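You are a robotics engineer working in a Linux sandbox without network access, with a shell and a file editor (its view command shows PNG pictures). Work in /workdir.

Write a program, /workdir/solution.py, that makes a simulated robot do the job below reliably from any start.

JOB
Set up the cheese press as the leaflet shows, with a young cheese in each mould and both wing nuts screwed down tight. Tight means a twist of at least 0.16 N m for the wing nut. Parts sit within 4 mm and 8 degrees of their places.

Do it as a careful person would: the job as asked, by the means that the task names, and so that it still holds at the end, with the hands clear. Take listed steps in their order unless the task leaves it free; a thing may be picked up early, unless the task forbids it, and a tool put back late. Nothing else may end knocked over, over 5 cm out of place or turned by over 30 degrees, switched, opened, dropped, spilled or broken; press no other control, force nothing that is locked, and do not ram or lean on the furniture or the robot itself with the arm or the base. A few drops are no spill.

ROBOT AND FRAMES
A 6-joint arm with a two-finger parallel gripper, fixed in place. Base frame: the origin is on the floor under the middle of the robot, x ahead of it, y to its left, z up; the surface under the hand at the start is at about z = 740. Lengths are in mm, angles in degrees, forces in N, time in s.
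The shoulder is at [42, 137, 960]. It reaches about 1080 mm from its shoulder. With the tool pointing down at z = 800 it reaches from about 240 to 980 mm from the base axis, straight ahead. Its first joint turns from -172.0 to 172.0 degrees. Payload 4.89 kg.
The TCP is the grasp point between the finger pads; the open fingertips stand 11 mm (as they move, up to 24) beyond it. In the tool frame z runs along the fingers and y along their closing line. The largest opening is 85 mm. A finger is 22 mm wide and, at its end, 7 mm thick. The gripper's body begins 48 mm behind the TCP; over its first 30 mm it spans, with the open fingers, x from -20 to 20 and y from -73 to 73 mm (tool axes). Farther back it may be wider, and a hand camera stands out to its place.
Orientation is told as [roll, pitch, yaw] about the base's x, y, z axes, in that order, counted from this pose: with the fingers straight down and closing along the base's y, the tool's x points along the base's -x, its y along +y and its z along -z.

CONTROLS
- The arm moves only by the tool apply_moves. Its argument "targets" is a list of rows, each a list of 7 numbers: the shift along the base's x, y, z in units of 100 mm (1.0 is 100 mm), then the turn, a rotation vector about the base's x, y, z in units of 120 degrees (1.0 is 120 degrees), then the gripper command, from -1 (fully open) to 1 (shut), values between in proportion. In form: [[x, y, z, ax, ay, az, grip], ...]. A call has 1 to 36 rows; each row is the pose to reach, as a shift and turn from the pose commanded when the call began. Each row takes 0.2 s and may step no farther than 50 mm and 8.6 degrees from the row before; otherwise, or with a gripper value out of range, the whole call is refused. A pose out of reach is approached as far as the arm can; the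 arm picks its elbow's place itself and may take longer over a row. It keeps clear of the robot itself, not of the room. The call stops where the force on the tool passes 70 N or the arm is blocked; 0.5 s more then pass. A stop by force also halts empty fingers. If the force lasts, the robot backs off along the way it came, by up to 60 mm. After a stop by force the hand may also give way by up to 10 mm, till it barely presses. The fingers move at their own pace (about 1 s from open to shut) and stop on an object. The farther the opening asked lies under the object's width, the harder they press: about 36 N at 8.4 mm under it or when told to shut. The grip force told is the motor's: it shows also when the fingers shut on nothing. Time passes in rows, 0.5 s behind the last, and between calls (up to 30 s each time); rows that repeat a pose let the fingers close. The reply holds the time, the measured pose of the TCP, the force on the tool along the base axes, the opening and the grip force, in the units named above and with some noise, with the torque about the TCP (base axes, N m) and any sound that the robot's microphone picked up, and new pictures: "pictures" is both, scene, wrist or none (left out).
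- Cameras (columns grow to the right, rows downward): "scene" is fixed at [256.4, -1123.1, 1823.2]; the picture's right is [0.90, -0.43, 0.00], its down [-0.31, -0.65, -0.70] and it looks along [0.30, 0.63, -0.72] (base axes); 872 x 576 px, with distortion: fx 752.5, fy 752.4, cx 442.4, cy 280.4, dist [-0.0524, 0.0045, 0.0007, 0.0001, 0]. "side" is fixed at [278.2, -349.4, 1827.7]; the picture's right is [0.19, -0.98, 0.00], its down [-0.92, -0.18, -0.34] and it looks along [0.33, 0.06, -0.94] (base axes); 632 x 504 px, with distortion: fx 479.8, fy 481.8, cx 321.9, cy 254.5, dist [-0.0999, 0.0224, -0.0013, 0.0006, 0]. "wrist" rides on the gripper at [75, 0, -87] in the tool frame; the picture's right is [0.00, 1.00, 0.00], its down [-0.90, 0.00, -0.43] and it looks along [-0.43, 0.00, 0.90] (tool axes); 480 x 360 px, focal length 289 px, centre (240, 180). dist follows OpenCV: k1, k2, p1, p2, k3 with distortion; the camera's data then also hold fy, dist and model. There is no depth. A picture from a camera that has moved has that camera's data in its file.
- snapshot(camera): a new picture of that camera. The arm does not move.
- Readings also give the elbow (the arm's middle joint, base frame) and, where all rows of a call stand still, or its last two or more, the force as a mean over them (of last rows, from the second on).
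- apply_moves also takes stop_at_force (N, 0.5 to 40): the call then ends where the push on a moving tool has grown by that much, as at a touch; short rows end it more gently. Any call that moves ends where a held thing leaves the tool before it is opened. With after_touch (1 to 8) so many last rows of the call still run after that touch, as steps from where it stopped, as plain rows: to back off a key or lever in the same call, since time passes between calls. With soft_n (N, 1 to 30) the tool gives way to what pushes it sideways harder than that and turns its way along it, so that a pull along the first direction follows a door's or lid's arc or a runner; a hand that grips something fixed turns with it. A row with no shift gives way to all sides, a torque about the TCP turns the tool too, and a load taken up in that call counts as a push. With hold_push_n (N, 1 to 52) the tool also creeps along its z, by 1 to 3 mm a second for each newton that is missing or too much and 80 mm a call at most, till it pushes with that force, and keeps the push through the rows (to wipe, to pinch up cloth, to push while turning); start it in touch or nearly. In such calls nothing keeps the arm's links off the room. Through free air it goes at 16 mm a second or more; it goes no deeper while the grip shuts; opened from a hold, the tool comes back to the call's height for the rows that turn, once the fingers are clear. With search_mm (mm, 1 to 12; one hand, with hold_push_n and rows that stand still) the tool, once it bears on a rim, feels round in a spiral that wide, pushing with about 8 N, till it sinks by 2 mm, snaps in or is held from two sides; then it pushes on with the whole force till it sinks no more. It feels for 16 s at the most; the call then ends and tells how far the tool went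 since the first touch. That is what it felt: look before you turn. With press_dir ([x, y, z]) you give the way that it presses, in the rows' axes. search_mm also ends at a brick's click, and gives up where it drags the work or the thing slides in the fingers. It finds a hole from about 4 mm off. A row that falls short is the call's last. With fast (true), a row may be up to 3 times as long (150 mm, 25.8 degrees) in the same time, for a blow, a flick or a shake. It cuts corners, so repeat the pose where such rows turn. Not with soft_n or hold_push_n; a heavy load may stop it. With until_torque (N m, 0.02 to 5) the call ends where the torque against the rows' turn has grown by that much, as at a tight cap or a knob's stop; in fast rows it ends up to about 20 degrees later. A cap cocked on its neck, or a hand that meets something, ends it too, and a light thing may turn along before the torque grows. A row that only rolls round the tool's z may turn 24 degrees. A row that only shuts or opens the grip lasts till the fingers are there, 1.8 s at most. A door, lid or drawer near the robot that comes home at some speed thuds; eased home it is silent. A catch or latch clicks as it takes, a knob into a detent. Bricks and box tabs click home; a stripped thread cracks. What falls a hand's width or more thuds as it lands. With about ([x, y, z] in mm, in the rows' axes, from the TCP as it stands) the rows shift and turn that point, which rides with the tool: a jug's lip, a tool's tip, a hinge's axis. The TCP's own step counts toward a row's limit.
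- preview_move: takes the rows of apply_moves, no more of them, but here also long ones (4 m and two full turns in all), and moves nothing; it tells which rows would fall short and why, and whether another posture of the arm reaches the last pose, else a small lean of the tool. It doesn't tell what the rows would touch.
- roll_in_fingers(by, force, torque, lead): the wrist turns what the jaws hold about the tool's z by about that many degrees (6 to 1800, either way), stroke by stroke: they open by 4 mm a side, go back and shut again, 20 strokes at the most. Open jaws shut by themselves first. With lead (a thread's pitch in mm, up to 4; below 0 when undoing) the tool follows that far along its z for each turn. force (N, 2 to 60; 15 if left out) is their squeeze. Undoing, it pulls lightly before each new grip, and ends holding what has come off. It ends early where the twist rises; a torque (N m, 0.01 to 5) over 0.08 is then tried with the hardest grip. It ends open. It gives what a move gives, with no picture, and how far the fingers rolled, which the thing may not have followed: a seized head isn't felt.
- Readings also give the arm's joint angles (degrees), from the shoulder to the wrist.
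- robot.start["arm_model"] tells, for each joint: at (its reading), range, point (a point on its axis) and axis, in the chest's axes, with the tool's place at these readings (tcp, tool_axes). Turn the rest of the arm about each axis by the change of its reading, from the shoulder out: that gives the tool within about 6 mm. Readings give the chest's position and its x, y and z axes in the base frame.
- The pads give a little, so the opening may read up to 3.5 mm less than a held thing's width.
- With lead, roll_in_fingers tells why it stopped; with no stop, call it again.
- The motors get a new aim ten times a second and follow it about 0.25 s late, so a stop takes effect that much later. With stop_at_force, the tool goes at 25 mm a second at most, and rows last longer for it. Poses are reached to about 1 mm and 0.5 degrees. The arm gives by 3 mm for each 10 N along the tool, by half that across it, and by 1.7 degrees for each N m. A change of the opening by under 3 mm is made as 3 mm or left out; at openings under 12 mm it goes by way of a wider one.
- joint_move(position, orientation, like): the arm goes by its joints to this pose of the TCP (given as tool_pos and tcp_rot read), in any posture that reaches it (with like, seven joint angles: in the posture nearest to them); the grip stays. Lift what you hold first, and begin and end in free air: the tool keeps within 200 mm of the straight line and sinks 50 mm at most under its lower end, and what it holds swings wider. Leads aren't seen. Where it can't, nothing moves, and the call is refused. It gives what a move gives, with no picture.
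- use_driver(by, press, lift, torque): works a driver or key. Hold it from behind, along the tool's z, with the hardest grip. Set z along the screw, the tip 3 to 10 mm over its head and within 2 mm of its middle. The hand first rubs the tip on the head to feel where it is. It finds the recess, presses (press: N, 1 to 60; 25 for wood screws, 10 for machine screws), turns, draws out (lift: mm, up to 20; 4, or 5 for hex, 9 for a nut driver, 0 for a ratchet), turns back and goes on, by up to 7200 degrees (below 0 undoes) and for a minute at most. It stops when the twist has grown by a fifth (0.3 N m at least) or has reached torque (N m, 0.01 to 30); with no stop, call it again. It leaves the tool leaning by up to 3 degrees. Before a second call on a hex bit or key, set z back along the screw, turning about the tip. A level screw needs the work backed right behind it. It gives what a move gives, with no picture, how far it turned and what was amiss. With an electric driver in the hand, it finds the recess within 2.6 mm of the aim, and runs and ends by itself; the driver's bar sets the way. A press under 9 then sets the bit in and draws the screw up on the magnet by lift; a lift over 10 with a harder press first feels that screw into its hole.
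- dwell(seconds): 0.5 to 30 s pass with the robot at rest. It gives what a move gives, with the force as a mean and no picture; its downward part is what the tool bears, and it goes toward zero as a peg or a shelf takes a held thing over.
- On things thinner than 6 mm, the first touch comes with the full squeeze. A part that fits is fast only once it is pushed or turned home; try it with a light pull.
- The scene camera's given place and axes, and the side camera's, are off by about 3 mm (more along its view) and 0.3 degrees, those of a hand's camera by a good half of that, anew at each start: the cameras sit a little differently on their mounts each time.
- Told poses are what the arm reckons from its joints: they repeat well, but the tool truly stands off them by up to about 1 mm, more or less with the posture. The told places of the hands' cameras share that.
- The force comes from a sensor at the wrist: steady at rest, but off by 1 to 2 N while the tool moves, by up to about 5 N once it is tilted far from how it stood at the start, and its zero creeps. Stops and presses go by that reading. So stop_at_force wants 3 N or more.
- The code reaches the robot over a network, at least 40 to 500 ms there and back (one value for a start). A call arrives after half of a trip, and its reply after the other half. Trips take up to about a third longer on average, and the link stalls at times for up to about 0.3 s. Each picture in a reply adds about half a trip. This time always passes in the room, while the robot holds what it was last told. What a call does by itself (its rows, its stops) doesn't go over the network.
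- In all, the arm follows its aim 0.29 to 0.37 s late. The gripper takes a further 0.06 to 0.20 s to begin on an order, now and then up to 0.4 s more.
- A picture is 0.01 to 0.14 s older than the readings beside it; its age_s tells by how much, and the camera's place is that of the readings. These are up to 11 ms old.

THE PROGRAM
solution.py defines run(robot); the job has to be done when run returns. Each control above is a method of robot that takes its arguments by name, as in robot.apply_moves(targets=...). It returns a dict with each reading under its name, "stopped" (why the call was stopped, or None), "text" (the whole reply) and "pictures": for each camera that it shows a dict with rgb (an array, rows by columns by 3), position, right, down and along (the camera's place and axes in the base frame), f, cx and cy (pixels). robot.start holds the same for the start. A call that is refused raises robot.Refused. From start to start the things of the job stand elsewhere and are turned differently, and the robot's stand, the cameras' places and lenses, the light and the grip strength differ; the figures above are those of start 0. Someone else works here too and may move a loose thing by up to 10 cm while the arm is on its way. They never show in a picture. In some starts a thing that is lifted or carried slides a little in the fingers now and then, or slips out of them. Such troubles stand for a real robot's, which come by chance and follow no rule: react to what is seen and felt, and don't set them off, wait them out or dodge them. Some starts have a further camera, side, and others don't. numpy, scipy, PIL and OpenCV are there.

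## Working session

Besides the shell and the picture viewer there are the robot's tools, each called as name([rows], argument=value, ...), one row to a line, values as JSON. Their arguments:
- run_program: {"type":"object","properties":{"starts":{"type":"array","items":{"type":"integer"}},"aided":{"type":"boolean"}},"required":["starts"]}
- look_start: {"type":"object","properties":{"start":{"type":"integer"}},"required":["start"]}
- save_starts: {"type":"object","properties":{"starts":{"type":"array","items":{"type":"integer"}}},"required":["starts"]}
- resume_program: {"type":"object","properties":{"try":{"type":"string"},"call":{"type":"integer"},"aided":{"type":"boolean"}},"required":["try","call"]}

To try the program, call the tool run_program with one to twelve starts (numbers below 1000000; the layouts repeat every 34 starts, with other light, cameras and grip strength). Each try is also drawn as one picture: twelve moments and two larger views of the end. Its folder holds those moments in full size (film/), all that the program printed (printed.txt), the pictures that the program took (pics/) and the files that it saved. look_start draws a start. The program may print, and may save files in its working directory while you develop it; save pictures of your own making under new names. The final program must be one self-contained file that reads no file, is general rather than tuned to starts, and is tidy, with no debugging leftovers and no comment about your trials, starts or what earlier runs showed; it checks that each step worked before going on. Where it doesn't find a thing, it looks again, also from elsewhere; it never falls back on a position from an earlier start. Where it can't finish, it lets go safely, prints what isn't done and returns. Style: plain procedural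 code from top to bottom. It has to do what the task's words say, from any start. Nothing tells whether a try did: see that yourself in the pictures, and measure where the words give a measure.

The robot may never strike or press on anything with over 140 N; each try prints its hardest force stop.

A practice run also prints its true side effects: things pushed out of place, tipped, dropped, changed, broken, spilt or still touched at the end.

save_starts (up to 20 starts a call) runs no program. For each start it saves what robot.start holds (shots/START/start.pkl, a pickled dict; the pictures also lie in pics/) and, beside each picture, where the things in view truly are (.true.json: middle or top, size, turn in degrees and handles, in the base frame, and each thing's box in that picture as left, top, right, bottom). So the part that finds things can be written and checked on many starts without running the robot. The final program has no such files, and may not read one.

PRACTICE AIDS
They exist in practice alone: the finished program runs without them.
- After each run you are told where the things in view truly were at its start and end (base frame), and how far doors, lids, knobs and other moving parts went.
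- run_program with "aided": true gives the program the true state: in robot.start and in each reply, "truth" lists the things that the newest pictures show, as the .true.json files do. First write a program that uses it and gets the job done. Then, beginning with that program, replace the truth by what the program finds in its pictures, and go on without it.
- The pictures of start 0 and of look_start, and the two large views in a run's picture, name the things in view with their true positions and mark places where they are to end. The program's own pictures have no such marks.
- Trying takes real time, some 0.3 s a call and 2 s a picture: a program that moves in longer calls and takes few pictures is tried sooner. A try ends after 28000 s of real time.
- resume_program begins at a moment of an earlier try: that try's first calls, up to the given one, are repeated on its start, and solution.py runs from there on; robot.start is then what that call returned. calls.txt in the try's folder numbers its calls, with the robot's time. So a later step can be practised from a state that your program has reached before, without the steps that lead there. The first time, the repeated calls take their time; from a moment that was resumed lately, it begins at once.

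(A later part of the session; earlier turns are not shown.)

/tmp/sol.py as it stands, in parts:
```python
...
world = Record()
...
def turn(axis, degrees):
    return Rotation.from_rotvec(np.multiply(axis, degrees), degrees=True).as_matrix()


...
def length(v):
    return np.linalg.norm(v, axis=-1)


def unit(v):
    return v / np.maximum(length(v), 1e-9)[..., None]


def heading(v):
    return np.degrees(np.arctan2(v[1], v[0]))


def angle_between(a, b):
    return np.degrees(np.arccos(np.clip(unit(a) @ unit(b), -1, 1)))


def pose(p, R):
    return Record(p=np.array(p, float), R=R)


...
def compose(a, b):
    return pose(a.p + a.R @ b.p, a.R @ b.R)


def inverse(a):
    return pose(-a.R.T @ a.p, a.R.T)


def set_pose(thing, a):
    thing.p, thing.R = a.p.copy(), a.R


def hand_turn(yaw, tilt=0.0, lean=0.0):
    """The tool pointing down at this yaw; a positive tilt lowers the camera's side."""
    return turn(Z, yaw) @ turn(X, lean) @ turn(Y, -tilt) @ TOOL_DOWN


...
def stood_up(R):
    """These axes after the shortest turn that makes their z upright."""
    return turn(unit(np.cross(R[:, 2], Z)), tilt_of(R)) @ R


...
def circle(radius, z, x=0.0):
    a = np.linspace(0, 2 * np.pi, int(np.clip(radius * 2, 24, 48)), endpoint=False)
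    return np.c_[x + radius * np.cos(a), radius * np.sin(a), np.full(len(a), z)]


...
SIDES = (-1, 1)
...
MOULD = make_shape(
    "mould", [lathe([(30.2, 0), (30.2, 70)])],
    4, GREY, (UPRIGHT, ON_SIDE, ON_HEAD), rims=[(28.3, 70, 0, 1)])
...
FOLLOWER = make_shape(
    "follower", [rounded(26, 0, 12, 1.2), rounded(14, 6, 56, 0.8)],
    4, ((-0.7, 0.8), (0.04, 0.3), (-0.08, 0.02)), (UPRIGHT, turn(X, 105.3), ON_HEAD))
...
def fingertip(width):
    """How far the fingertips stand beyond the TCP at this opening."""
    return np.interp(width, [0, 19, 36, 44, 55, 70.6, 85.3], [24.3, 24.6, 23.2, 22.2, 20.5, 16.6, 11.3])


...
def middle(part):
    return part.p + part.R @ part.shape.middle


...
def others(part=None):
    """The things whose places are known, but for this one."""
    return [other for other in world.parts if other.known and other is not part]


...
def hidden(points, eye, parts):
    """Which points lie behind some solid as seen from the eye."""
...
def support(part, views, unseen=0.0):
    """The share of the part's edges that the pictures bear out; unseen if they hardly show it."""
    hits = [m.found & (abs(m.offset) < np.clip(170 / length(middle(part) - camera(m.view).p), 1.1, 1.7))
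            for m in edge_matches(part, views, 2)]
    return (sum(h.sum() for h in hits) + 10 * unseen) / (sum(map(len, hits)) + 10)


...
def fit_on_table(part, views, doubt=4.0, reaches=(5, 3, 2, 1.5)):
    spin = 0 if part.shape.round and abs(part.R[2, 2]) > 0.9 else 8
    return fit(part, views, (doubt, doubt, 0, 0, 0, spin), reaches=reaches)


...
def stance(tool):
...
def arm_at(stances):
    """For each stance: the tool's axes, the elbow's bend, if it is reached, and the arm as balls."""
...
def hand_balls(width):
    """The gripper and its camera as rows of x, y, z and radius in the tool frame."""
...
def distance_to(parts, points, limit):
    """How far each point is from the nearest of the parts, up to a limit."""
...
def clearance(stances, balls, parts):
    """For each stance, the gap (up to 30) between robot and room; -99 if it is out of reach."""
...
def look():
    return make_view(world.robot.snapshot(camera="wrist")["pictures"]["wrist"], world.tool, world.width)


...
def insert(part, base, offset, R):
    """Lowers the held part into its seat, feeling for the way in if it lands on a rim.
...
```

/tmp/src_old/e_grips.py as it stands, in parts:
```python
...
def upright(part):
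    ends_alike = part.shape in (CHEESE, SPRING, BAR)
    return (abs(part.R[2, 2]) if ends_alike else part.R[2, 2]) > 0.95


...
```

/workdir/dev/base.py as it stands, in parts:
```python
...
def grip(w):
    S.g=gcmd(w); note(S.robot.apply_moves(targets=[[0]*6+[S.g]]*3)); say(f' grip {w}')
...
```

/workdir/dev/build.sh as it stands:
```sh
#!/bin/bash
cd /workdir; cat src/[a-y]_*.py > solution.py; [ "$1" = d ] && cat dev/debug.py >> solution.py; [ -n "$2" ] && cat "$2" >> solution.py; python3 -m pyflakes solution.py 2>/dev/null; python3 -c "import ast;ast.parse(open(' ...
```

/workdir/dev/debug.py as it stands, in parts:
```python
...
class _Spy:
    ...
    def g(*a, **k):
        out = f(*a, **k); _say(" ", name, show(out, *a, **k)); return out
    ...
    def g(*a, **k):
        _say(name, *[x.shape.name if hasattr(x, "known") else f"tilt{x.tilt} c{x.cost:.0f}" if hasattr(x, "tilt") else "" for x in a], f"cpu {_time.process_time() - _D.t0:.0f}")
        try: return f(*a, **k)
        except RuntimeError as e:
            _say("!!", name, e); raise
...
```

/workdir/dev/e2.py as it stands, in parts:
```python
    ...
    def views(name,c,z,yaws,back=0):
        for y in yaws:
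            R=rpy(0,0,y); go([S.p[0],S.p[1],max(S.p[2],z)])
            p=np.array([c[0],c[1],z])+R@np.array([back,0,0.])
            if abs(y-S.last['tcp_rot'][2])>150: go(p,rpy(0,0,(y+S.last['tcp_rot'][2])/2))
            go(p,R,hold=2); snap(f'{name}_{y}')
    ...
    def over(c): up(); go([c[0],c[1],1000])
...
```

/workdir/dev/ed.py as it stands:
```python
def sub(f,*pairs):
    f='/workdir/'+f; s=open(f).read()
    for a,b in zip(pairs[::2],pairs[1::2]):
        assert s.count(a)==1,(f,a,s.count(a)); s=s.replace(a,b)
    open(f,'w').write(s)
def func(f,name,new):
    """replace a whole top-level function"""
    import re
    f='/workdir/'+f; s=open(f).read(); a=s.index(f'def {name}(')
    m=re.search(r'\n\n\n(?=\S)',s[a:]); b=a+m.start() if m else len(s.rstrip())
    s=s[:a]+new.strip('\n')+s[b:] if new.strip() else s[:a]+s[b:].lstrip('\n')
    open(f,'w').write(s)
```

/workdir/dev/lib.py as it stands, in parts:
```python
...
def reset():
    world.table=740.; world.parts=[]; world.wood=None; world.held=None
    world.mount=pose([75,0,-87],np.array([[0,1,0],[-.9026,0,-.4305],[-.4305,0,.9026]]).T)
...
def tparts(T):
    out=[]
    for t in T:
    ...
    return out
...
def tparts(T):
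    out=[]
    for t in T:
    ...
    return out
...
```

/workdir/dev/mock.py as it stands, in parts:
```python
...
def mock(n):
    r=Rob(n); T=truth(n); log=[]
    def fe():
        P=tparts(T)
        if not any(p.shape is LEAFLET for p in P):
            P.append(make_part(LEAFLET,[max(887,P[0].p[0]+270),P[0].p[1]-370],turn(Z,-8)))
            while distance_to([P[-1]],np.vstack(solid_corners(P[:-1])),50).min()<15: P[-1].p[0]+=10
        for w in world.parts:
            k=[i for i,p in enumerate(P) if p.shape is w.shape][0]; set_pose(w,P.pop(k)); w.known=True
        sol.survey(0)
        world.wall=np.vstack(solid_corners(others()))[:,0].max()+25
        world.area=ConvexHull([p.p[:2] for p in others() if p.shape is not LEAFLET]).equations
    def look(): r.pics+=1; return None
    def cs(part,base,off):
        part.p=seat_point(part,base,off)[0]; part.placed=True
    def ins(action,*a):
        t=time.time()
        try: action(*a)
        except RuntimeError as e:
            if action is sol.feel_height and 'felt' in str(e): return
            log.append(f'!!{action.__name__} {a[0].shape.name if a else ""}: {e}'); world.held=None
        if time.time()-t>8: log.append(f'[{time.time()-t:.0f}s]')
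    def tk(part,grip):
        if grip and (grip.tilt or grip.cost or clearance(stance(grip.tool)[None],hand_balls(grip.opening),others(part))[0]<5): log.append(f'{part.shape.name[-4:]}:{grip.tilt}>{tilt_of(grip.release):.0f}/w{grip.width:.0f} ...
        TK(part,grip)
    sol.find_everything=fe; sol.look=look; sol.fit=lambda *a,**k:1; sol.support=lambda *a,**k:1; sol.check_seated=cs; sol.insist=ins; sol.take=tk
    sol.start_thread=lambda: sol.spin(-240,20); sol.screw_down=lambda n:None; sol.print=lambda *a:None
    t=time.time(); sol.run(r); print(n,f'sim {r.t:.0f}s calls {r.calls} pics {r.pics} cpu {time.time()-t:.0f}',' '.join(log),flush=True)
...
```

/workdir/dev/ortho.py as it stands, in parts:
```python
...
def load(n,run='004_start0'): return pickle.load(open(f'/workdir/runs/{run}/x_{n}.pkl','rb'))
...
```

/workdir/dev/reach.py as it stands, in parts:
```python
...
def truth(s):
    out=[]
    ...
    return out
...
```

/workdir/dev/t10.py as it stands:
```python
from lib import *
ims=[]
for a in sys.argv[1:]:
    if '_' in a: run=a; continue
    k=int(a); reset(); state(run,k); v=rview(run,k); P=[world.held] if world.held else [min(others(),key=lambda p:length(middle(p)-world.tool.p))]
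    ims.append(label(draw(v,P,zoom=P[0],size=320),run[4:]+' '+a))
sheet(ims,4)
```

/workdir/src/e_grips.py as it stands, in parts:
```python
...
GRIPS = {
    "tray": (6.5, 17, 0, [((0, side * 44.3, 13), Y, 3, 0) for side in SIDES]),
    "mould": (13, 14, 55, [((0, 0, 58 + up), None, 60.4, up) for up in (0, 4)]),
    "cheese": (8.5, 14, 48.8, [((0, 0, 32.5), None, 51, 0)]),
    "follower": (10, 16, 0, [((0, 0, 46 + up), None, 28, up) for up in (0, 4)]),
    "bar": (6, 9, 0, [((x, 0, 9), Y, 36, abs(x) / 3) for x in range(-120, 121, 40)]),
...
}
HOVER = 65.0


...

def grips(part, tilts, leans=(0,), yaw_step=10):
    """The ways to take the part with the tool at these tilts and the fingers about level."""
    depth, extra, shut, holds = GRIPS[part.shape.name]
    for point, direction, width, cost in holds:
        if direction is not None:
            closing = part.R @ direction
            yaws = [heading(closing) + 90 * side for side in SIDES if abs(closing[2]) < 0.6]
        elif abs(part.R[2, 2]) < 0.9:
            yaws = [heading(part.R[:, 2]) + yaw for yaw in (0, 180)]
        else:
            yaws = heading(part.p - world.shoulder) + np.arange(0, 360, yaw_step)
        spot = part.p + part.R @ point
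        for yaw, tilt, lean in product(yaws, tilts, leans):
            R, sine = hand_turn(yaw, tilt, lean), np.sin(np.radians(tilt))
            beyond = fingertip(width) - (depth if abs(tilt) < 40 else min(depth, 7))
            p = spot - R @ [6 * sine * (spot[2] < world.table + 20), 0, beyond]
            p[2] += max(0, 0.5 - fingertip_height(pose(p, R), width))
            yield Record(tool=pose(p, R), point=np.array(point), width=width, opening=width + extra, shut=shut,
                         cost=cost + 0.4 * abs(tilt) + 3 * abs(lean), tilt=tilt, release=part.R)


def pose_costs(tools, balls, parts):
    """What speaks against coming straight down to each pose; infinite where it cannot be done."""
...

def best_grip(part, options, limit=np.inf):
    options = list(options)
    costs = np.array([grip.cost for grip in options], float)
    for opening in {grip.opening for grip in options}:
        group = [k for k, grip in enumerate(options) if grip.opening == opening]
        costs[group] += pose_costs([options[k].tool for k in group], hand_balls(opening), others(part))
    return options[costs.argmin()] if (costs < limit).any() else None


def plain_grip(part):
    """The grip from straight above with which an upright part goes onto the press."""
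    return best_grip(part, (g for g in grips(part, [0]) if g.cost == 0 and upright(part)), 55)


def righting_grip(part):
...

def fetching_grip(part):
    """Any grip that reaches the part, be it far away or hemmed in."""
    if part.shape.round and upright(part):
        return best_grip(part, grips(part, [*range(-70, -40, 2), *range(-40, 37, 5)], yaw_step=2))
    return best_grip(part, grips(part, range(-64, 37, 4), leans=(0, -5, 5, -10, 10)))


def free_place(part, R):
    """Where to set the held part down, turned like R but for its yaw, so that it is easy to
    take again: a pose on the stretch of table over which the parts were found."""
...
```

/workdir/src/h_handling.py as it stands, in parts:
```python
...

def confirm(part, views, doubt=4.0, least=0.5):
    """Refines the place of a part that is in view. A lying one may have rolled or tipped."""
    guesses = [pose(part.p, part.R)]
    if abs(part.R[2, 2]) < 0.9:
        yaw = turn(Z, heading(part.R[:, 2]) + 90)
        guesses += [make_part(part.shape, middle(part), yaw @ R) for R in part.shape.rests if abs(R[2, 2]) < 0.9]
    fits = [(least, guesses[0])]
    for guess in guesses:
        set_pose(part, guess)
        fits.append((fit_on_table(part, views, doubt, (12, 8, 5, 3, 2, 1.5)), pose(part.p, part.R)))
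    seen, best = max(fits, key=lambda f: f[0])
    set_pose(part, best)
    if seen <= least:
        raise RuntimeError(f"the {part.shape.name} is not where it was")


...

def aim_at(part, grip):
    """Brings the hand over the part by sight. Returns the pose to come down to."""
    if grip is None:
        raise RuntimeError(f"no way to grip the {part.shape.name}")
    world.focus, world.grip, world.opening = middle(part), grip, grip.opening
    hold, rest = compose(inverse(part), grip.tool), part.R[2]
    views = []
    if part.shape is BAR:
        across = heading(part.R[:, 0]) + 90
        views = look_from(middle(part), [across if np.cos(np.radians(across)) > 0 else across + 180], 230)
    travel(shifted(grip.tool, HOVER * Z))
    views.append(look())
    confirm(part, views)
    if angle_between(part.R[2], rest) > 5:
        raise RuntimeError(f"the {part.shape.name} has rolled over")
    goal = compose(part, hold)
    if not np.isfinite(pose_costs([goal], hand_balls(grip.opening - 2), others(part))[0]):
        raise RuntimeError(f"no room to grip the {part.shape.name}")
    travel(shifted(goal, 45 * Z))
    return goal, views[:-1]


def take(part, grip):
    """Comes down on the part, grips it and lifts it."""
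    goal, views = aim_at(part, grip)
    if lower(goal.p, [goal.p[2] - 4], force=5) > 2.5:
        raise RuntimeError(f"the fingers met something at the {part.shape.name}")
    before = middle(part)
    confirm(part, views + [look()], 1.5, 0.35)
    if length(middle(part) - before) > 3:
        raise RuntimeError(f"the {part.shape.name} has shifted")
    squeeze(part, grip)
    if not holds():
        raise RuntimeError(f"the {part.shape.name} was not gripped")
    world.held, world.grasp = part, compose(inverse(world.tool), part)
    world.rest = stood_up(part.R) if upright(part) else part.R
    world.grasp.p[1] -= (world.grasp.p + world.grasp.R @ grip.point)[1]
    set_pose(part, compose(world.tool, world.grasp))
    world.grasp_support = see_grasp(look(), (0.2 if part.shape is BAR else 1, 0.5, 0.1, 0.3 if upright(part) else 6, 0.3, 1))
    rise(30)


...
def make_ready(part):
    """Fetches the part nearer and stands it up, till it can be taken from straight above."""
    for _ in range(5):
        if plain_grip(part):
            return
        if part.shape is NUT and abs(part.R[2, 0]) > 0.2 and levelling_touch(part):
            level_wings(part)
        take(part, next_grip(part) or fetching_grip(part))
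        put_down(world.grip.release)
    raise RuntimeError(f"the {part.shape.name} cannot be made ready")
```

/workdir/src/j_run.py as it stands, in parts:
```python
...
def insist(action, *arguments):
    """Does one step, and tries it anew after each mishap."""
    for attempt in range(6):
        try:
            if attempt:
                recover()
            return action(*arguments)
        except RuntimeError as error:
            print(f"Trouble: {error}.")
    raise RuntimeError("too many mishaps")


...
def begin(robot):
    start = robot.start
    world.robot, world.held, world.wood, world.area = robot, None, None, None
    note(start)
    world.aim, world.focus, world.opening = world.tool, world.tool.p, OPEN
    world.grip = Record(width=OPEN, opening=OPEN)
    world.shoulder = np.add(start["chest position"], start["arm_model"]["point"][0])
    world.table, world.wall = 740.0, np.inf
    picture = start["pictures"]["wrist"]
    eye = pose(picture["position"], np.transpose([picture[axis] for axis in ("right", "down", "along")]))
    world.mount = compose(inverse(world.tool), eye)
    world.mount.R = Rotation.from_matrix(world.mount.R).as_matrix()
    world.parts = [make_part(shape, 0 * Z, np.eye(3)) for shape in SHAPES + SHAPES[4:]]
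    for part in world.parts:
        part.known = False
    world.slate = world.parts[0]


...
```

```bash
cd /workdir/dev; OMP_NUM_THREADS=1 python3 t10.py 017_start33 38 39 40 25 017_start7 24 25 38 39; grep -A12 -m1 '118 LOOK 42' ../runs/017_start33/log.txt | cut -c1-200
```

```text
    118 LOOK 42
```

View /workdir/dev/v.png

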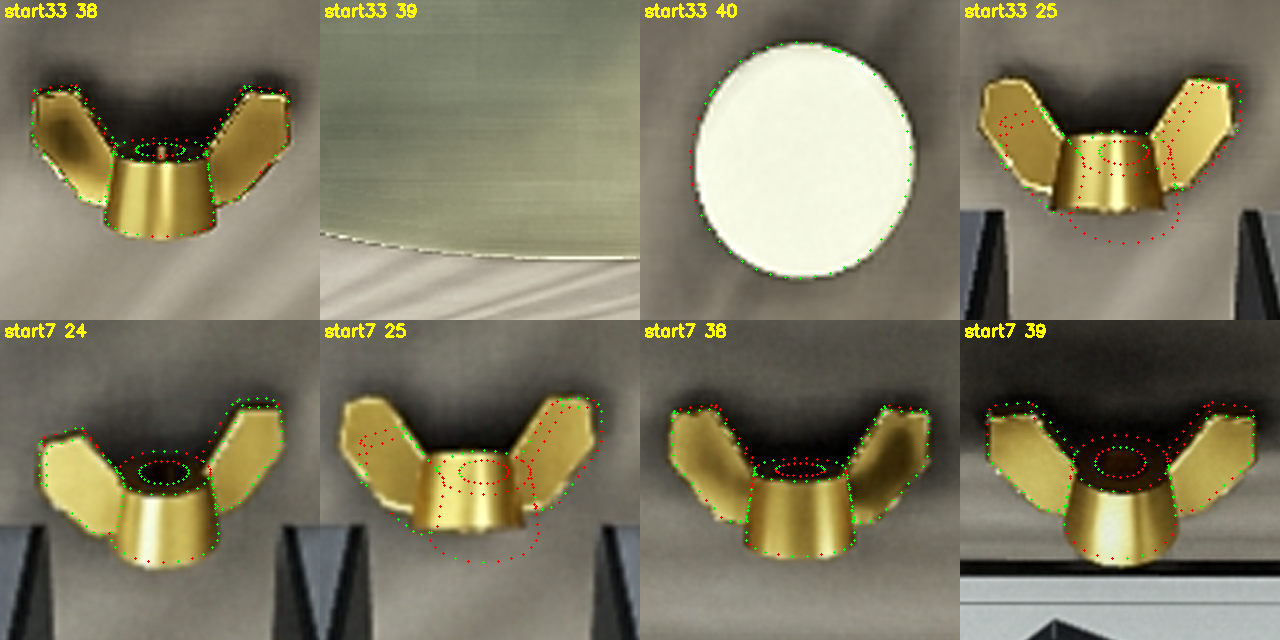

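```bash
cd /workdir; cat > /tmp/e.py <<'EOF'
import sys; sys.path.insert(0,'dev')
from ed import *
func('src/e_grips.py','best_grip','''def best_grip(part, options, limit=np.inf):
    """The easiest of the grips over which the camera has the part in sight. After a mishap
    chance has a say, so that the same grip is not tried over and over."""
    options = list(options)
    costs = np.array([grip.cost for grip in options], float)
    for opening in {grip.opening for grip in options}:
        group = [k for k, grip in enumerate(options) if grip.opening == opening]
        costs[group] += pose_costs([options[k].tool for k in group], hand_balls(opening), others(part))
    for k in np.argsort(costs + world.chance.uniform(0, 5 * world.mishaps, len(costs))):
        eye = compose(options[k].tool, world.mount).p + HOVER * Z
        if costs[k] < limit and not hidden(middle(part)[None], eye, others(part))[0]:
            return options[k]
    return None
''')
sub('src/h_handling.py','''    confirm(part, views + [look()], 1.5, 0.35)
    if length(middle(part) - before) > 3:
''','''    views.append(look())
    fit_on_table(part, views, 1.5)
    if support(part, views, unseen=1) < 0.35 or length(middle(part) - before) > 3:
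''','def confirm(part, views, doubt=4.0, least=0.5):','def confirm(part, views):','''    fits = [(least, guesses[0])]
''','''    fits = [(0.5, guesses[0])]
''','fit_on_table(part, views, doubt, (12, 8, 5, 3, 2, 1.5))','fit_on_table(part, views, reaches=(12, 8, 5, 3, 2, 1.5))','if seen <= least:','if seen <= 0.5:')
sub('src/j_run.py','''    for attempt in range(6):
        try:
            if attempt:
''','''    for world.mishaps in range(6):
        try:
            if world.mishaps:
''','''    world.table, world.wall = 740.0, np.inf
''','''    world.table, world.wall = 740.0, np.inf
    world.mishaps, world.chance = 0, np.random.default_rng(0)
''')
sub('dev/lib.py','world.wood=None; world.held=None','world.wood=None; world.held=None; world.mishaps=0; world.chance=np.random.default_rng(0)')
EOF
python3 /tmp/e.py; cd dev; cat > t13.py <<'EOF'
from lib import *
reset(); world.shoulder=np.array([60,0,960.]); world.aim=pose([500,0,1000],hand_turn(0)); world.wall=1250
print(pickle.load(open('/workdir/shots/30/start.pkl','rb'))['chest position'],pickle.load(open('/workdir/shots/30/start.pkl','rb'))['arm_model']['point'][0])
def why(st,b,parts):
    a=arm_at(st[None]); c=np.vstack([a.balls[0],st[:3]+b[:,:3]@a.R[0].T]); r=np.r_[a.radii,b[:,3]]
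    L=[(c[:,2]-740-r+15*(r<8),'table')]+[(distance_to([o],c,90)-r,o.shape.name) for o in parts]
    d,n=min(L,key=lambda l:l[0].min()); return f'{d.min():.1f} {n} ball{d.argmin()} bend {a.bend[0]:.0f} st {np.degrees(st[3:]).round()} at {c[d.argmin()].round()}'
for n,sh in((22,FOLLOWER),(30,MOULD)):
    world.parts=tparts([t for t in truth(n) if 'leaf' not in t['name']]); p=max([q for q in world.parts if q.shape is sh],key=lambda q:length((q.p-world.shoulder)[:2]))
    sl=world.parts[0]
    print(n,sh.name,p.p,'rods',[(sl.p+s*116*sl.R[:,0])[:2] for s in SIDES],[(q.shape.name,q.p[:2].round().tolist()) for q in world.parts if 0<length(q.p-p.p)<330])
    for w,r,h,depth in ([(28,0,46,7),(28,0,51,7),(28,0,51,4)] if sh is FOLLOWER else [(60.4,0,62,7),(60.4,0,66,4),(4,29.2,64,6),(4,-29.2,64,6)]):
        G=[]
        for yaw,tilt in product(heading(p.p-world.shoulder)+np.arange(0,360,2),[*range(-70,0,2),*range(0,40,2)]):
            R=hand_turn(yaw,tilt); G.append((pose(p.p+h*Z+r*R[:,1]-R[:,2]*(fingertip(w)-depth),R),tilt,yaw-heading(p.p-world.shoulder)))
        S=np.array([stance(g[0]) for g in G]); A=arm_at(S); idx=np.where(A.reached)[0]
        c=clearance(S[idx],hand_balls(w+12),others(p)); k=idx[c.argmax()]
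        print('   ',w,r,h,depth,len(idx),(c>3).sum(),why(S[k],hand_balls(w+12),others(p)),np.round(G[k][1:]))
EOF
python3 t13.py
```

```text
[0.0, -0.0, 960.0] [60.0, 0.0, 0.0]
22 follower [995. 516. 740.] rods [array([813.07, 359.84]), array([800.93, 128.16])] [('cheese', [729.0, 553.0]), ('spring', [793.0, 683.0]), ('bar', [939.0, 303.0]), ('wing nut', [790.0, 481.0])]
    28 0 46 7 213 0 -6.0 slate ball22 bend 26 st [-51.  81. 173.] at [775. 353. 867.] [-52. 182.]
    28 0 51 7 215 0 -6.0 slate ball22 bend 26 st [-51.  81. 173.] at [775. 353. 872.] [-52. 182.]
    28 0 51 4 243 0 -3.9 slate ball22 bend 28 st [-51.  81. 173.] at [772. 352. 874.] [-52. 182.]
30 mould [996. 499. 740.] rods [array([770.89, 382.56]), array([791.11, 151.44])] [('slate', [781.0, 267.0]), ('cheese', [832.0, 460.0]), ('follower', [951.0, 361.0]), ('bar', [888.0, 250.0]), ('wing nut', [954.0, 250.0])]
    60.4 0 62 7 279 0 -5.3 slate ball15 bend 10 st [-37.  69. 155.] at [790. 207. 937.] [-42. 200.]
    60.4 0 66 4 315 0 -4.0 slate ball31 bend 13 st [-37.  69. 155.] at [781. 343. 918.] [-42. 200.]
    4 29.2 64 6 374 0 1.5 slate ball14 bend 6 st [-28.  63. -40.] at [771. 197. 966.] [38. 34.]
    4 -29.2 64 6 422 0 1.5 slate ball14 bend 6 st [-28.  63. 140.] at [771. 197. 966.] [-38. 214.]
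```

```bash
cd /workdir/dev; python3 - <<'EOF'
import pickle
s=pickle.load(open('/workdir/shots/30/start.pkl','rb'))
for k,v in s['arm_model'].items(): print(k,v)
print(s['text'][:1500])
EOF
python3 t8.py
```

```text
at [24.9, 1.97, 0.0, 102.69, 104.58, 89.96, 24.83]
range [[-170.0, 170.0], [-95.0, 112.0], [0.0, 0.0], [2.0, 164.0], [-66.0, 273.0], [-170.0, 170.0], [-175.0, 175.0]]
point [[60.0, 0.0, 0.0], [1.9, 125.2, 0.0], [1.9, 125.2, 0.0], [70.3, 12.5, 424.7], [414.3, 172.2, 325.6], [360.8, 287.4, 325.6], [451.4, 329.5, 225.4]]
axis [[0.0, 0.0, 1.0], [-0.421, 0.9071, 0.0], [0.0, 0.0, 0.0], [-0.421, 0.9071, 0.0], [0.421, -0.9071, 0.0], [-0.9071, -0.421, 0.0013], [-0.0014, 0.0, -1.0]]
slides [False, False, False, False, False, False, False]
tcp [451.2, 329.5, 83.4]
tool_axes [[-1.0, -0.0012, 0.0014], [-0.0012, 1.0, 0.0], [-0.0014, 0.0, -1.0]]
time_s: 0.0
tool_pos: [451.3, 329.4, 1043.3]
tcp_rot: [0.0, 0.1, 0.1]
contact_force: [0.0, 0.0, 0.0]
torque: [0.0, 0.0, 0.0]
opening: 85.1
finger_force: 0.1
joint angles: [24.9, 2.0, 0.0, 102.7, 104.6, 90.0, 24.8]
elbow: [70.1, 12.0, 1385.0]
chest position: [0.0, -0.0, 960.0]
chest axes: [[1.0, 0.0, 0.0], [0.0, 1.0, 0.0], [0.0, 0.0, 1.0]]
22 follower [995. 516. 740.] [807. 244. 740.] -92.99999999999999 [('bar', [939.0, 303.0]), ('wing nut', [790.0, 481.0])]
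    12 7 0 [0] 436 0 2.1 slate ball21 bend 28 st [-58.  82. 175.] at [773. 335. 839.] [-58. 180.   0.]
    12 7 5 [0] 457 2 3.3 slate ball21 bend 27 st [-60.  86. 178.] at [766. 348. 834.] [-60. 176.   0.]
    12 3 5 [0] 513 10 6.4 slate ball18 bend 29 st [-60.  89. 179.] at [801. 290. 829.] [-60. 174.   0.]
    12 7 -20 [0] 379 0 -1.0 slate ball18 bend 24 st [-56.  89. 179.] at [808. 293. 822.] [-56. 174.   0.]
    12 7 4 [-10, 10] 917 0 2.5 slate ball22 bend 28 st [ -58.   82. -173.] at [766. 353. 840.] [-58. 174. -10.]
    12 7 4 [-20, 20] 1012 2 3.0 slate ball18 bend 27 st [-60.  89. 156.] at [804. 291. 826.] [-58. 186.  20.]
    1 7 0 [0] 436 0 2.1 slate ball21 bend 28 st [-58.  82. 175.] at [773. 335. 839.] [-58. 180.   0.]
    1 7 5 [0] 457 2 3.3 slate ball21 bend 27 st [-60.  86. 178.] at [766. 348. 834.] [-60. 176.   0.]
    1 3 5 [0] 513 10 6.4 slate ball18 bend 29 st [-60.  89. 179.] at [801. 290. 829.] [-60. 174.   0.]
    1 7 -20 [0] 379 0 -1.0 slate ball18 bend 24 st [-56.  89. 179.] at [808. 293. 822.] [-56. 174.   0.]
    1 7 4 [-10, 10] 917 0 2.5 slate ball22 bend 28 st [ -58.   82. -173.] at [766. 353. 840.] [-58. 174. -10.]
    1 7 4 [-20, 20] 1012 2 3.0 slate ball18 bend 27 st [-60.  89. 156.] at [804. 291. 826.] [-58. 186.  20.]
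30 mould [996. 499. 740.] [781. 267. 740.] -85.0 [('cheese', [832.0, 460.0]), ('follower', [951.0, 361.0]), ('wing nut', [954.0, 250.0])]
    12 7 0 [0] 545 0 -6.0 slate ball15 bend 22 st [-44.  69. 160.] at [778. 205. 913.] [-48. 196.   0.]
    12 7 5 [0] 555 0 -5.0 slate ball31 bend 10 st [-37.  69. 155.] at [783. 344. 913.] [-42. 200.   0.]
    12 3 5 [0] 624 0 -4.8 slate ball15 bend 14 st [-37.  69. 155.] at [788. 205. 943.] [-42. 200.   0.]
    12 7 -20 [0] 487 0 -6.0 slate ball15 bend 21 st [-44.  69. 160.] at [778. 205. 894.] [-48. 196.   0.]
    12 7 4 [-10, 10] 1143 0 -5.5 slate ball31 bend 14 st [-39.  69. 141.] at [780. 344. 907.] [-42. 210.  10.]
    12 7 4 [-20, 20] 1278 0 -5.2 slate ball31 bend 7 st [-37.  69.   5.] at [784. 345. 915.] [ 37. 356.  20.]
    1 7 0 [0] 545 0 -6.0 slate ball15 bend 22 st [-44.  69. 160.] at [778. 205. 913.] [-48. 196.   0.]
    1 7 5 [0] 555 0 -5.0 slate ball31 bend 10 st [-37.  69. 155.] at [783. 344. 913.] [-42. 200.   0.]
    1 3 5 [0] 624 0 -4.8 slate ball15 bend 14 st [-37.  69. 155.] at [788. 205. 943.] [-42. 200.   0.]
    1 7 -20 [0] 487 0 -6.0 slate ball15 bend 21 st [-44.  69. 160.] at [778. 205. 894.] [-48. 196.   0.]
    1 7 4 [-10, 10] 1143 0 -5.5 slate ball31 bend 14 st [-39.  69. 141.] at [780. 344. 907.] [-42. 210.  10.]
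    1 7 4 [-20, 20] 1278 0 -5.2 slate ball31 bend 7 st [-37.  69.   5.] at [784. 345. 915.] [ 37. 356.  20.]
```

look_start(start=30)

```text
time_s: 0.0
tool_pos: [451.3, 329.4, 1043.3]
tcp_rot: [0.0, 0.1, 0.1]
contact_force: [0.0, 0.0, 0.0]
torque: [0.0, 0.0, 0.0]
opening: 85.1
finger_force: 0.1
joint angles: [24.9, 2.0, 0.0, 102.7, 104.6, 90.0, 24.8]
elbow: [70.1, 12.0, 1385.0]
chest position: [0.0, -0.0, 960.0]
chest axes: [[1.0, 0.0, 0.0], [0.0, 1.0, 0.0], [0.0, 0.0, 1.0]]
pictures: runs/018_start30/pics/000_scene.png, runs/018_start30/pics/000_wrist.png, runs/018_start30/pics/000_side.png
```

View /workdir/runs/018_start30/pics/000_scene.png

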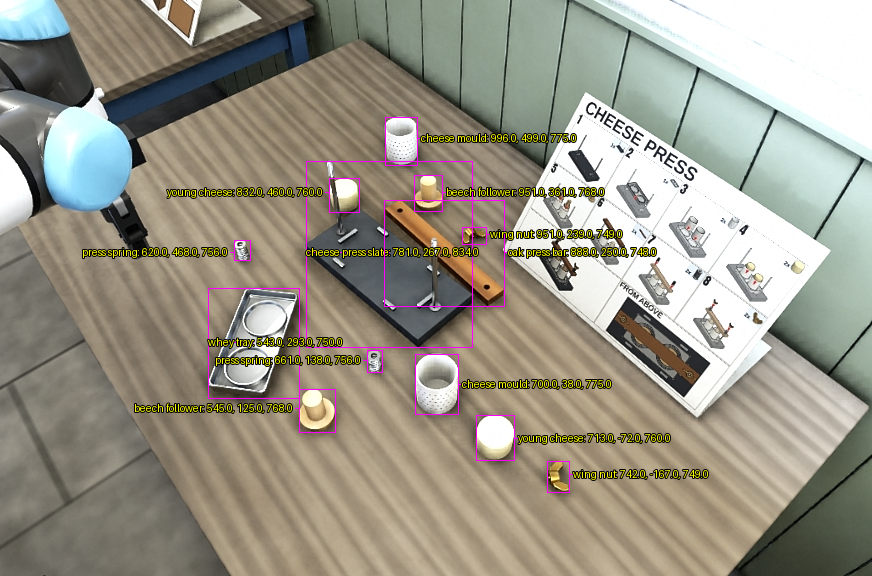

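```bash
cd /workdir/dev; cat > t13.py <<'EOF'
from lib import *
reset(); world.shoulder=np.array([60,0,960.]); world.aim=pose([500,0,1000],hand_turn(0)); world.wall=1250
def why(st,b,parts):
    a=arm_at(st[None]); c=np.vstack([a.balls[0],st[:3]+b[:,:3]@a.R[0].T]); r=np.r_[a.radii,b[:,3]]
    L=[(c[:,2]-740-r+15*(r<8),'table')]+[(distance_to([o],c,90)-r,o.shape.name) for o in parts]
    d,n=min(L,key=lambda l:l[0].min()); return f'{d.min():.1f} {n} ball{d.argmin()} bend {a.bend[0]:.0f} st {np.degrees(st[3:]).round()} at {c[d.argmin()].round()}'
for n,sh in((22,FOLLOWER),(30,MOULD)):
    world.parts=tparts([t for t in truth(n) if 'leaf' not in t['name']]); p=max([q for q in world.parts if q.shape is sh],key=lambda q:length((q.p-world.shoulder)[:2]))
    for w,r,h,depth,leans in ([(28,0,50,4.5,l) for l in ([0],[-5,5],[-10,10],[-15,15])] if sh is FOLLOWER else [(4,29.2,66,5,l) for l in ([-10,10],[-20,20],[-25,25],[-30,30],[-35,35])]):
        G=[]
        for yaw,tilt,lean in product(heading(p.p-world.shoulder)+np.arange(0,360,3),[*range(-70,-40,2),*range(-40,37,4)],leans):
            R=hand_turn(yaw,tilt,lean); G.append((pose(p.p+h*Z+r*unit(R[:,1]*[1,1,0])-R[:,2]*(fingertip(w)-depth),R),tilt,yaw-heading(p.p-world.shoulder),lean))
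        S=np.array([stance(g[0]) for g in G]); A=arm_at(S); idx=np.where(A.reached)[0]
        c=clearance(S[idx],hand_balls(w+12),others(p)); k=idx[c.argmax()]
        print('   ',w,r,h,depth,len(idx),(c>3).sum(),why(S[k],hand_balls(w+12),others(p)),np.round(G[k][1:]))
EOF
python3 t13.py
```

```text
    28 0 50 4.5 156 0 -3.8 slate ball26 bend 28 st [-53.  80. 172.] at [803. 400. 926.] [-54. 183.   0.]
    28 0 50 4.5 328 3 4.3 slate ball21 bend 29 st [-58.  82. 169.] at [771. 335. 843.] [-58. 183.   5.]
    28 0 50 4.5 395 5 4.6 slate ball21 bend 29 st [-58.  82. 164.] at [770. 335. 841.] [-58. 186.  10.]
    28 0 50 4.5 457 8 5.2 slate ball21 bend 29 st [-59.  82. 158.] at [770. 334. 838.] [-58. 189.  15.]
    4 29.2 66 5 525 2 5.2 slate ball14 bend 12 st [-27.  64. -58.] at [769. 193. 976.] [ 36.  48. -10.]
    4 29.2 66 5 732 12 13.2 slate ball14 bend 9 st [-25.  66. -78.] at [770. 195. 985.] [ 28.  66. -20.]
    4 29.2 66 5 881 45 16.8 slate ball31 bend 10 st [-25.  70. -90.] at [780. 344. 974.] [ 20.  78. -25.]
    4 29.2 66 5 1066 80 18.0 slate ball31 bend 13 st [ -26.   72. -109.] at [779. 342. 974.] [  8.  99. -30.]
    4 29.2 66 5 1165 20 10.9 slate ball16 bend 24 st [ -30.   71. -119.] at [801. 203. 976.] [  0. 111. -35.]
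```

```bash
cd /workdir; cat > /tmp/e.py <<'EOF'
import sys; sys.path.insert(0,'dev')
from ed import *
sub('src/e_grips.py','''HOVER = 65.0
''','''RIM_GRIP = (5, 14, 0, [(29.2 * out + 66 * Z, out, 3.5, 0) for out in circle(1, 0)])
HOVER = 65.0
''','''def grips(part, tilts, leans=(0,), yaw_step=10):
    """The ways to take the part with the tool at these tilts and the fingers about level."""
    depth, extra, shut, holds = GRIPS[part.shape.name]
''','''def grips(part, tilts, leans=(0,), yaw_step=10, kind=None):
    """The ways to take the part with the tool at these tilts and the fingers at these slopes."""
    depth, extra, shut, holds = kind or GRIPS[part.shape.name]
''')
func('src/e_grips.py','fetching_grip','''def fetching_grip(part):
    """Any grip that reaches the part, be it far away or hemmed in; at worst one with the very
    fingertips, or on a mould's near wall."""
    tilts, leans = [*range(-70, -40, 2), *range(-40, 37, 4)], (0, -5, 5, -10, 10)
    grip = best_grip(part, grips(part, tilts, (0,) if part.shape.round else leans, 2), 90)
    if grip is None and part.shape is MOULD and upright(part):
        grip = best_grip(part, grips(part, tilts, (-25, 25), kind=RIM_GRIP))
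    return grip or best_grip(part, grips(part, tilts, leans, 3, (4.5, *GRIPS[part.shape.name][1:])))
''')
sub('src/h_handling.py','''    world.held, world.grasp = part, compose(inverse(world.tool), part)
    world.rest = stood_up(part.R) if upright(part) else part.R
    world.grasp.p[1] -= (world.grasp.p + world.grasp.R @ grip.point)[1]
    set_pose(part, compose(world.tool, world.grasp))
''','''    world.held, world.rest = part, stood_up(part.R) if upright(part) else part.R
    set_pose(part, between_fingers(part, grip.point))
''','''def aim_at(''','''def between_fingers(part, point):
    """The part's pose once the fingers have drawn this point of it to their middle and set it square."""
    closing, spot = world.tool.R[:, 1], part.p + part.R @ point
    R = turn(unit(np.cross(closing, Z)), 90 - angle_between(closing, Z)) @ part.R
    return pose(spot - closing * (closing @ (spot - world.tool.p)) - R @ point, R)


def aim_at(''')
sub('dev/mock.py',"sol.find_everything=fe;","sol.see_grasp=lambda *a:setattr(world,'grasp',compose(inverse(world.tool),world.held)) or 1; sol.find_everything=fe;")
EOF
python3 /tmp/e.py; cd dev; (OMP_NUM_THREADS=1 python3 mock.py $(seq 0 18) > /tmp/m1.txt 2>&1 &) ; OMP_NUM_THREADS=1 python3 mock.py $(seq 19 33) > /tmp/m2.txt 2>&1; sleep 20; cat /tmp/m1.txt /tmp/m2.txt | cut -c1-260
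```

```text
0 sim 483s calls 190 pics 89 cpu 8  nut:0>32/w44/c19/g17  nut:12>90/w44/c5/g13  nut:30>0/w44/c12/g9  nut:-20>0/w44/c8/g23
1 sim 466s calls 181 pics 84 cpu 9 ower:-56>0/w28/c26/g12  nut:0>32/w44/c19/g17  nut:0>32/w44/c19/g17
2 sim 461s calls 180 pics 84 cpu 9 eese:-16>0/w51/c6/g25  nut:0>32/w44/c19/g17  nut:30>0/w44/c12/g18
3 sim 457s calls 179 pics 84 cpu 10 ould:-28>0/w60/c11/g13  nut:30>0/w44/c12/g18  nut:0>32/w44/c19/g17
4 sim 454s calls 179 pics 84 cpu 10 ower:-20>0/w28/c8/g25  nut:30>0/w44/c12/g14  nut:0>32/w44/c19/g17
5 sim 440s calls 170 pics 79 cpu 6  nut:0>32/w44/c19/g17  nut:-30>24/w44/c26/g18
6 sim 455s calls 178 pics 84 cpu 8 ring:-16>0/w20/c6/g25  nut:0>32/w44/c19/g17  nut:0>32/w44/c19/g17 bar:0>0/w36/c0/g4
7 sim 441s calls 168 pics 79 cpu 7  nut:0>32/w44/c19/g9  nut:0>32/w44/c19/g10 ring:0>0/w20/c0/g4
8 sim 497s calls 190 pics 89 cpu 9  nut:8>90/w44/c18/g17  nut:30>0/w44/c12/g14  nut:24>90/w44/c10/g12  nut:30>0/w44/c12/g9
9 sim 513s calls 201 pics 94 cpu 15 eese:32>0/w51/c13/g20 ring:12>0/w20/c5/g25  nut:0>32/w44/c19/g17  nut:0>32/w44/c19/g17
10 sim 464s calls 180 pics 84 cpu 12 ould:-12>0/w60/c5/g25  nut:30>0/w44/c12/g18  nut:30>0/w44/c12/g18
11 sim 483s calls 190 pics 89 cpu 26 ould:-32>0/w60/c17/g5  nut:35>0/w44/c14/g14  nut:30>0/w44/c12/g13 ring:20>0/w20/c8/g20 [16s]
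12 sim 442s calls 170 pics 79 cpu 7  nut:30>0/w44/c12/g18  nut:30>0/w44/c12/g18 bar:0>0/w36/c0/g3
13 sim 575s calls 223 pics 105 cpu 17 bar:-20>0/w36/c8/g17 ower:36>0/w28/c14/g17 ring:-52>0/w20/c21/g8  nut:20>90/w19/c33/g9  nut:0>32/w44/c19/g8  nut:30>0/w44/c12/g18  nut:20>0/w44/c8/g20
14 sim 447s calls 170 pics 79 cpu 4  nut:30>0/w44/c12/g11  nut:30>0/w44/c12/g18
15 sim 463s calls 181 pics 84 cpu 10 ower:-24>0/w28/c10/g25  nut:0>32/w44/c19/g17  nut:30>0/w44/c12/g18
16 sim 456s calls 178 pics 84 cpu 9 ould:-20>0/w60/c8/g25  nut:0>32/w44/c19/g17  nut:0>32/w44/c19/g17 bar:0>0/w36/c0/g3
17 sim 469s calls 180 pics 85 cpu 7 bar:-24>0/w36/c51/g10  nut:0>32/w44/c19/g13  nut:30>0/w44/c12/g18
19 sim 475s calls 190 pics 89 cpu 9 eese:-44>0/w51/c18/g25  nut:0>32/w44/c19/g17  nut:0>32/w44/c19/g14  nut:-16>0/w44/c6/g7
20 sim 461s calls 180 pics 84 cpu 8 ower:-28>0/w28/c11/g15  nut:30>0/w44/c12/g14  nut:30>0/w44/c12/g12
21 sim 492s calls 191 pics 89 cpu 13 ower:-20>0/w28/c8/g25  nut:-28>90/w44/c26/g8  nut:-30>24/w44/c26/g15  nut:30>0/w44/c12/g18
22 sim 520s calls 201 pics 95 cpu 24 bar:-24>0/w36/c10/g17 ower:-58>0/w28/c38/g4 [12s] ring:28>0/w20/c11/g25  nut:0>32/w44/c19/g11  nut:30>0/w44/c12/g8
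23 sim 458s calls 178 pics 84 cpu 9 eese:-16>0/w51/c6/g25  nut:30>0/w44/c12/g18  nut:0>32/w44/c19/g17
24 sim 441s calls 170 pics 79 cpu 5  nut:0>32/w44/c19/g17  nut:30>0/w44/c12/g18
25 sim 516s calls 201 pics 94 cpu 22 ould:-24>0/w60/c10/g25 ring:-8>0/w20/c3/g16 [9s]  nut:30>0/w44/c12/g18 ring:-16>0/w20/c6/g25  nut:30>0/w44/c12/g18
26 sim 463s calls 179 pics 84 cpu 7 eese:-12>0/w51/c5/g25  nut:30>0/w44/c12/g18  nut:0>32/w44/c19/g17
27 sim 482s calls 188 pics 89 cpu 10 ower:28>0/w28/c11/g23  nut:0>32/w44/c19/g17  nut:-40>90/w44/c16/g12  nut:0>32/w44/c19/g17
28 sim 507s calls 201 pics 95 cpu 13 bar:-24>0/w36/c10/g17 ower:-12>0/w28/c5/g25  nut:0>32/w44/c19/g17  nut:0>32/w44/c19/g17
29 sim 491s calls 191 pics 90 cpu 9 bar:0>0/w36/c30/g16 eese:16>0/w51/c6/g25  nut:30>0/w44/c12/g18  nut:0>32/w44/c19/g17
30 sim 497s calls 192 pics 89 cpu 16 ould:-24>0/w4/c85/g13 ower:20>0/w28/c8/g25  nut:30>0/w44/c12/g4  nut:0>32/w44/c19/g17
31 sim 490s calls 189 pics 89 cpu 11 ower:-60>0/w28/c24/g13  nut:-32>90/w44/c13/g5  nut:30>0/w44/c12/g18  nut:0>32/w44/c19/g17
32 sim 438s calls 169 pics 79 cpu 7  nut:30>0/w44/c12/g18  nut:0>32/w44/c19/g17
33 sim 442s calls 170 pics 79 cpu 7  nut:15>24/w44/c20/g13  nut:30>0/w44/c12/g18
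```

```bash
cd /workdir; tail -1 /tmp/m1.txt | cut -c1-260; dev/build.sh d
```

```text
18 sim 532s calls 205 pics 94 cpu 15 ould:-16>0/w60/c6/g25 ower:-58>0/w28/c23/g9  nut:20>90/w44/c8/g18  nut:0>32/w44/c19/g11  nut:30>0/w44/c12/g10 bar:0>0/w36/c0/g4
1469 solution.py
```

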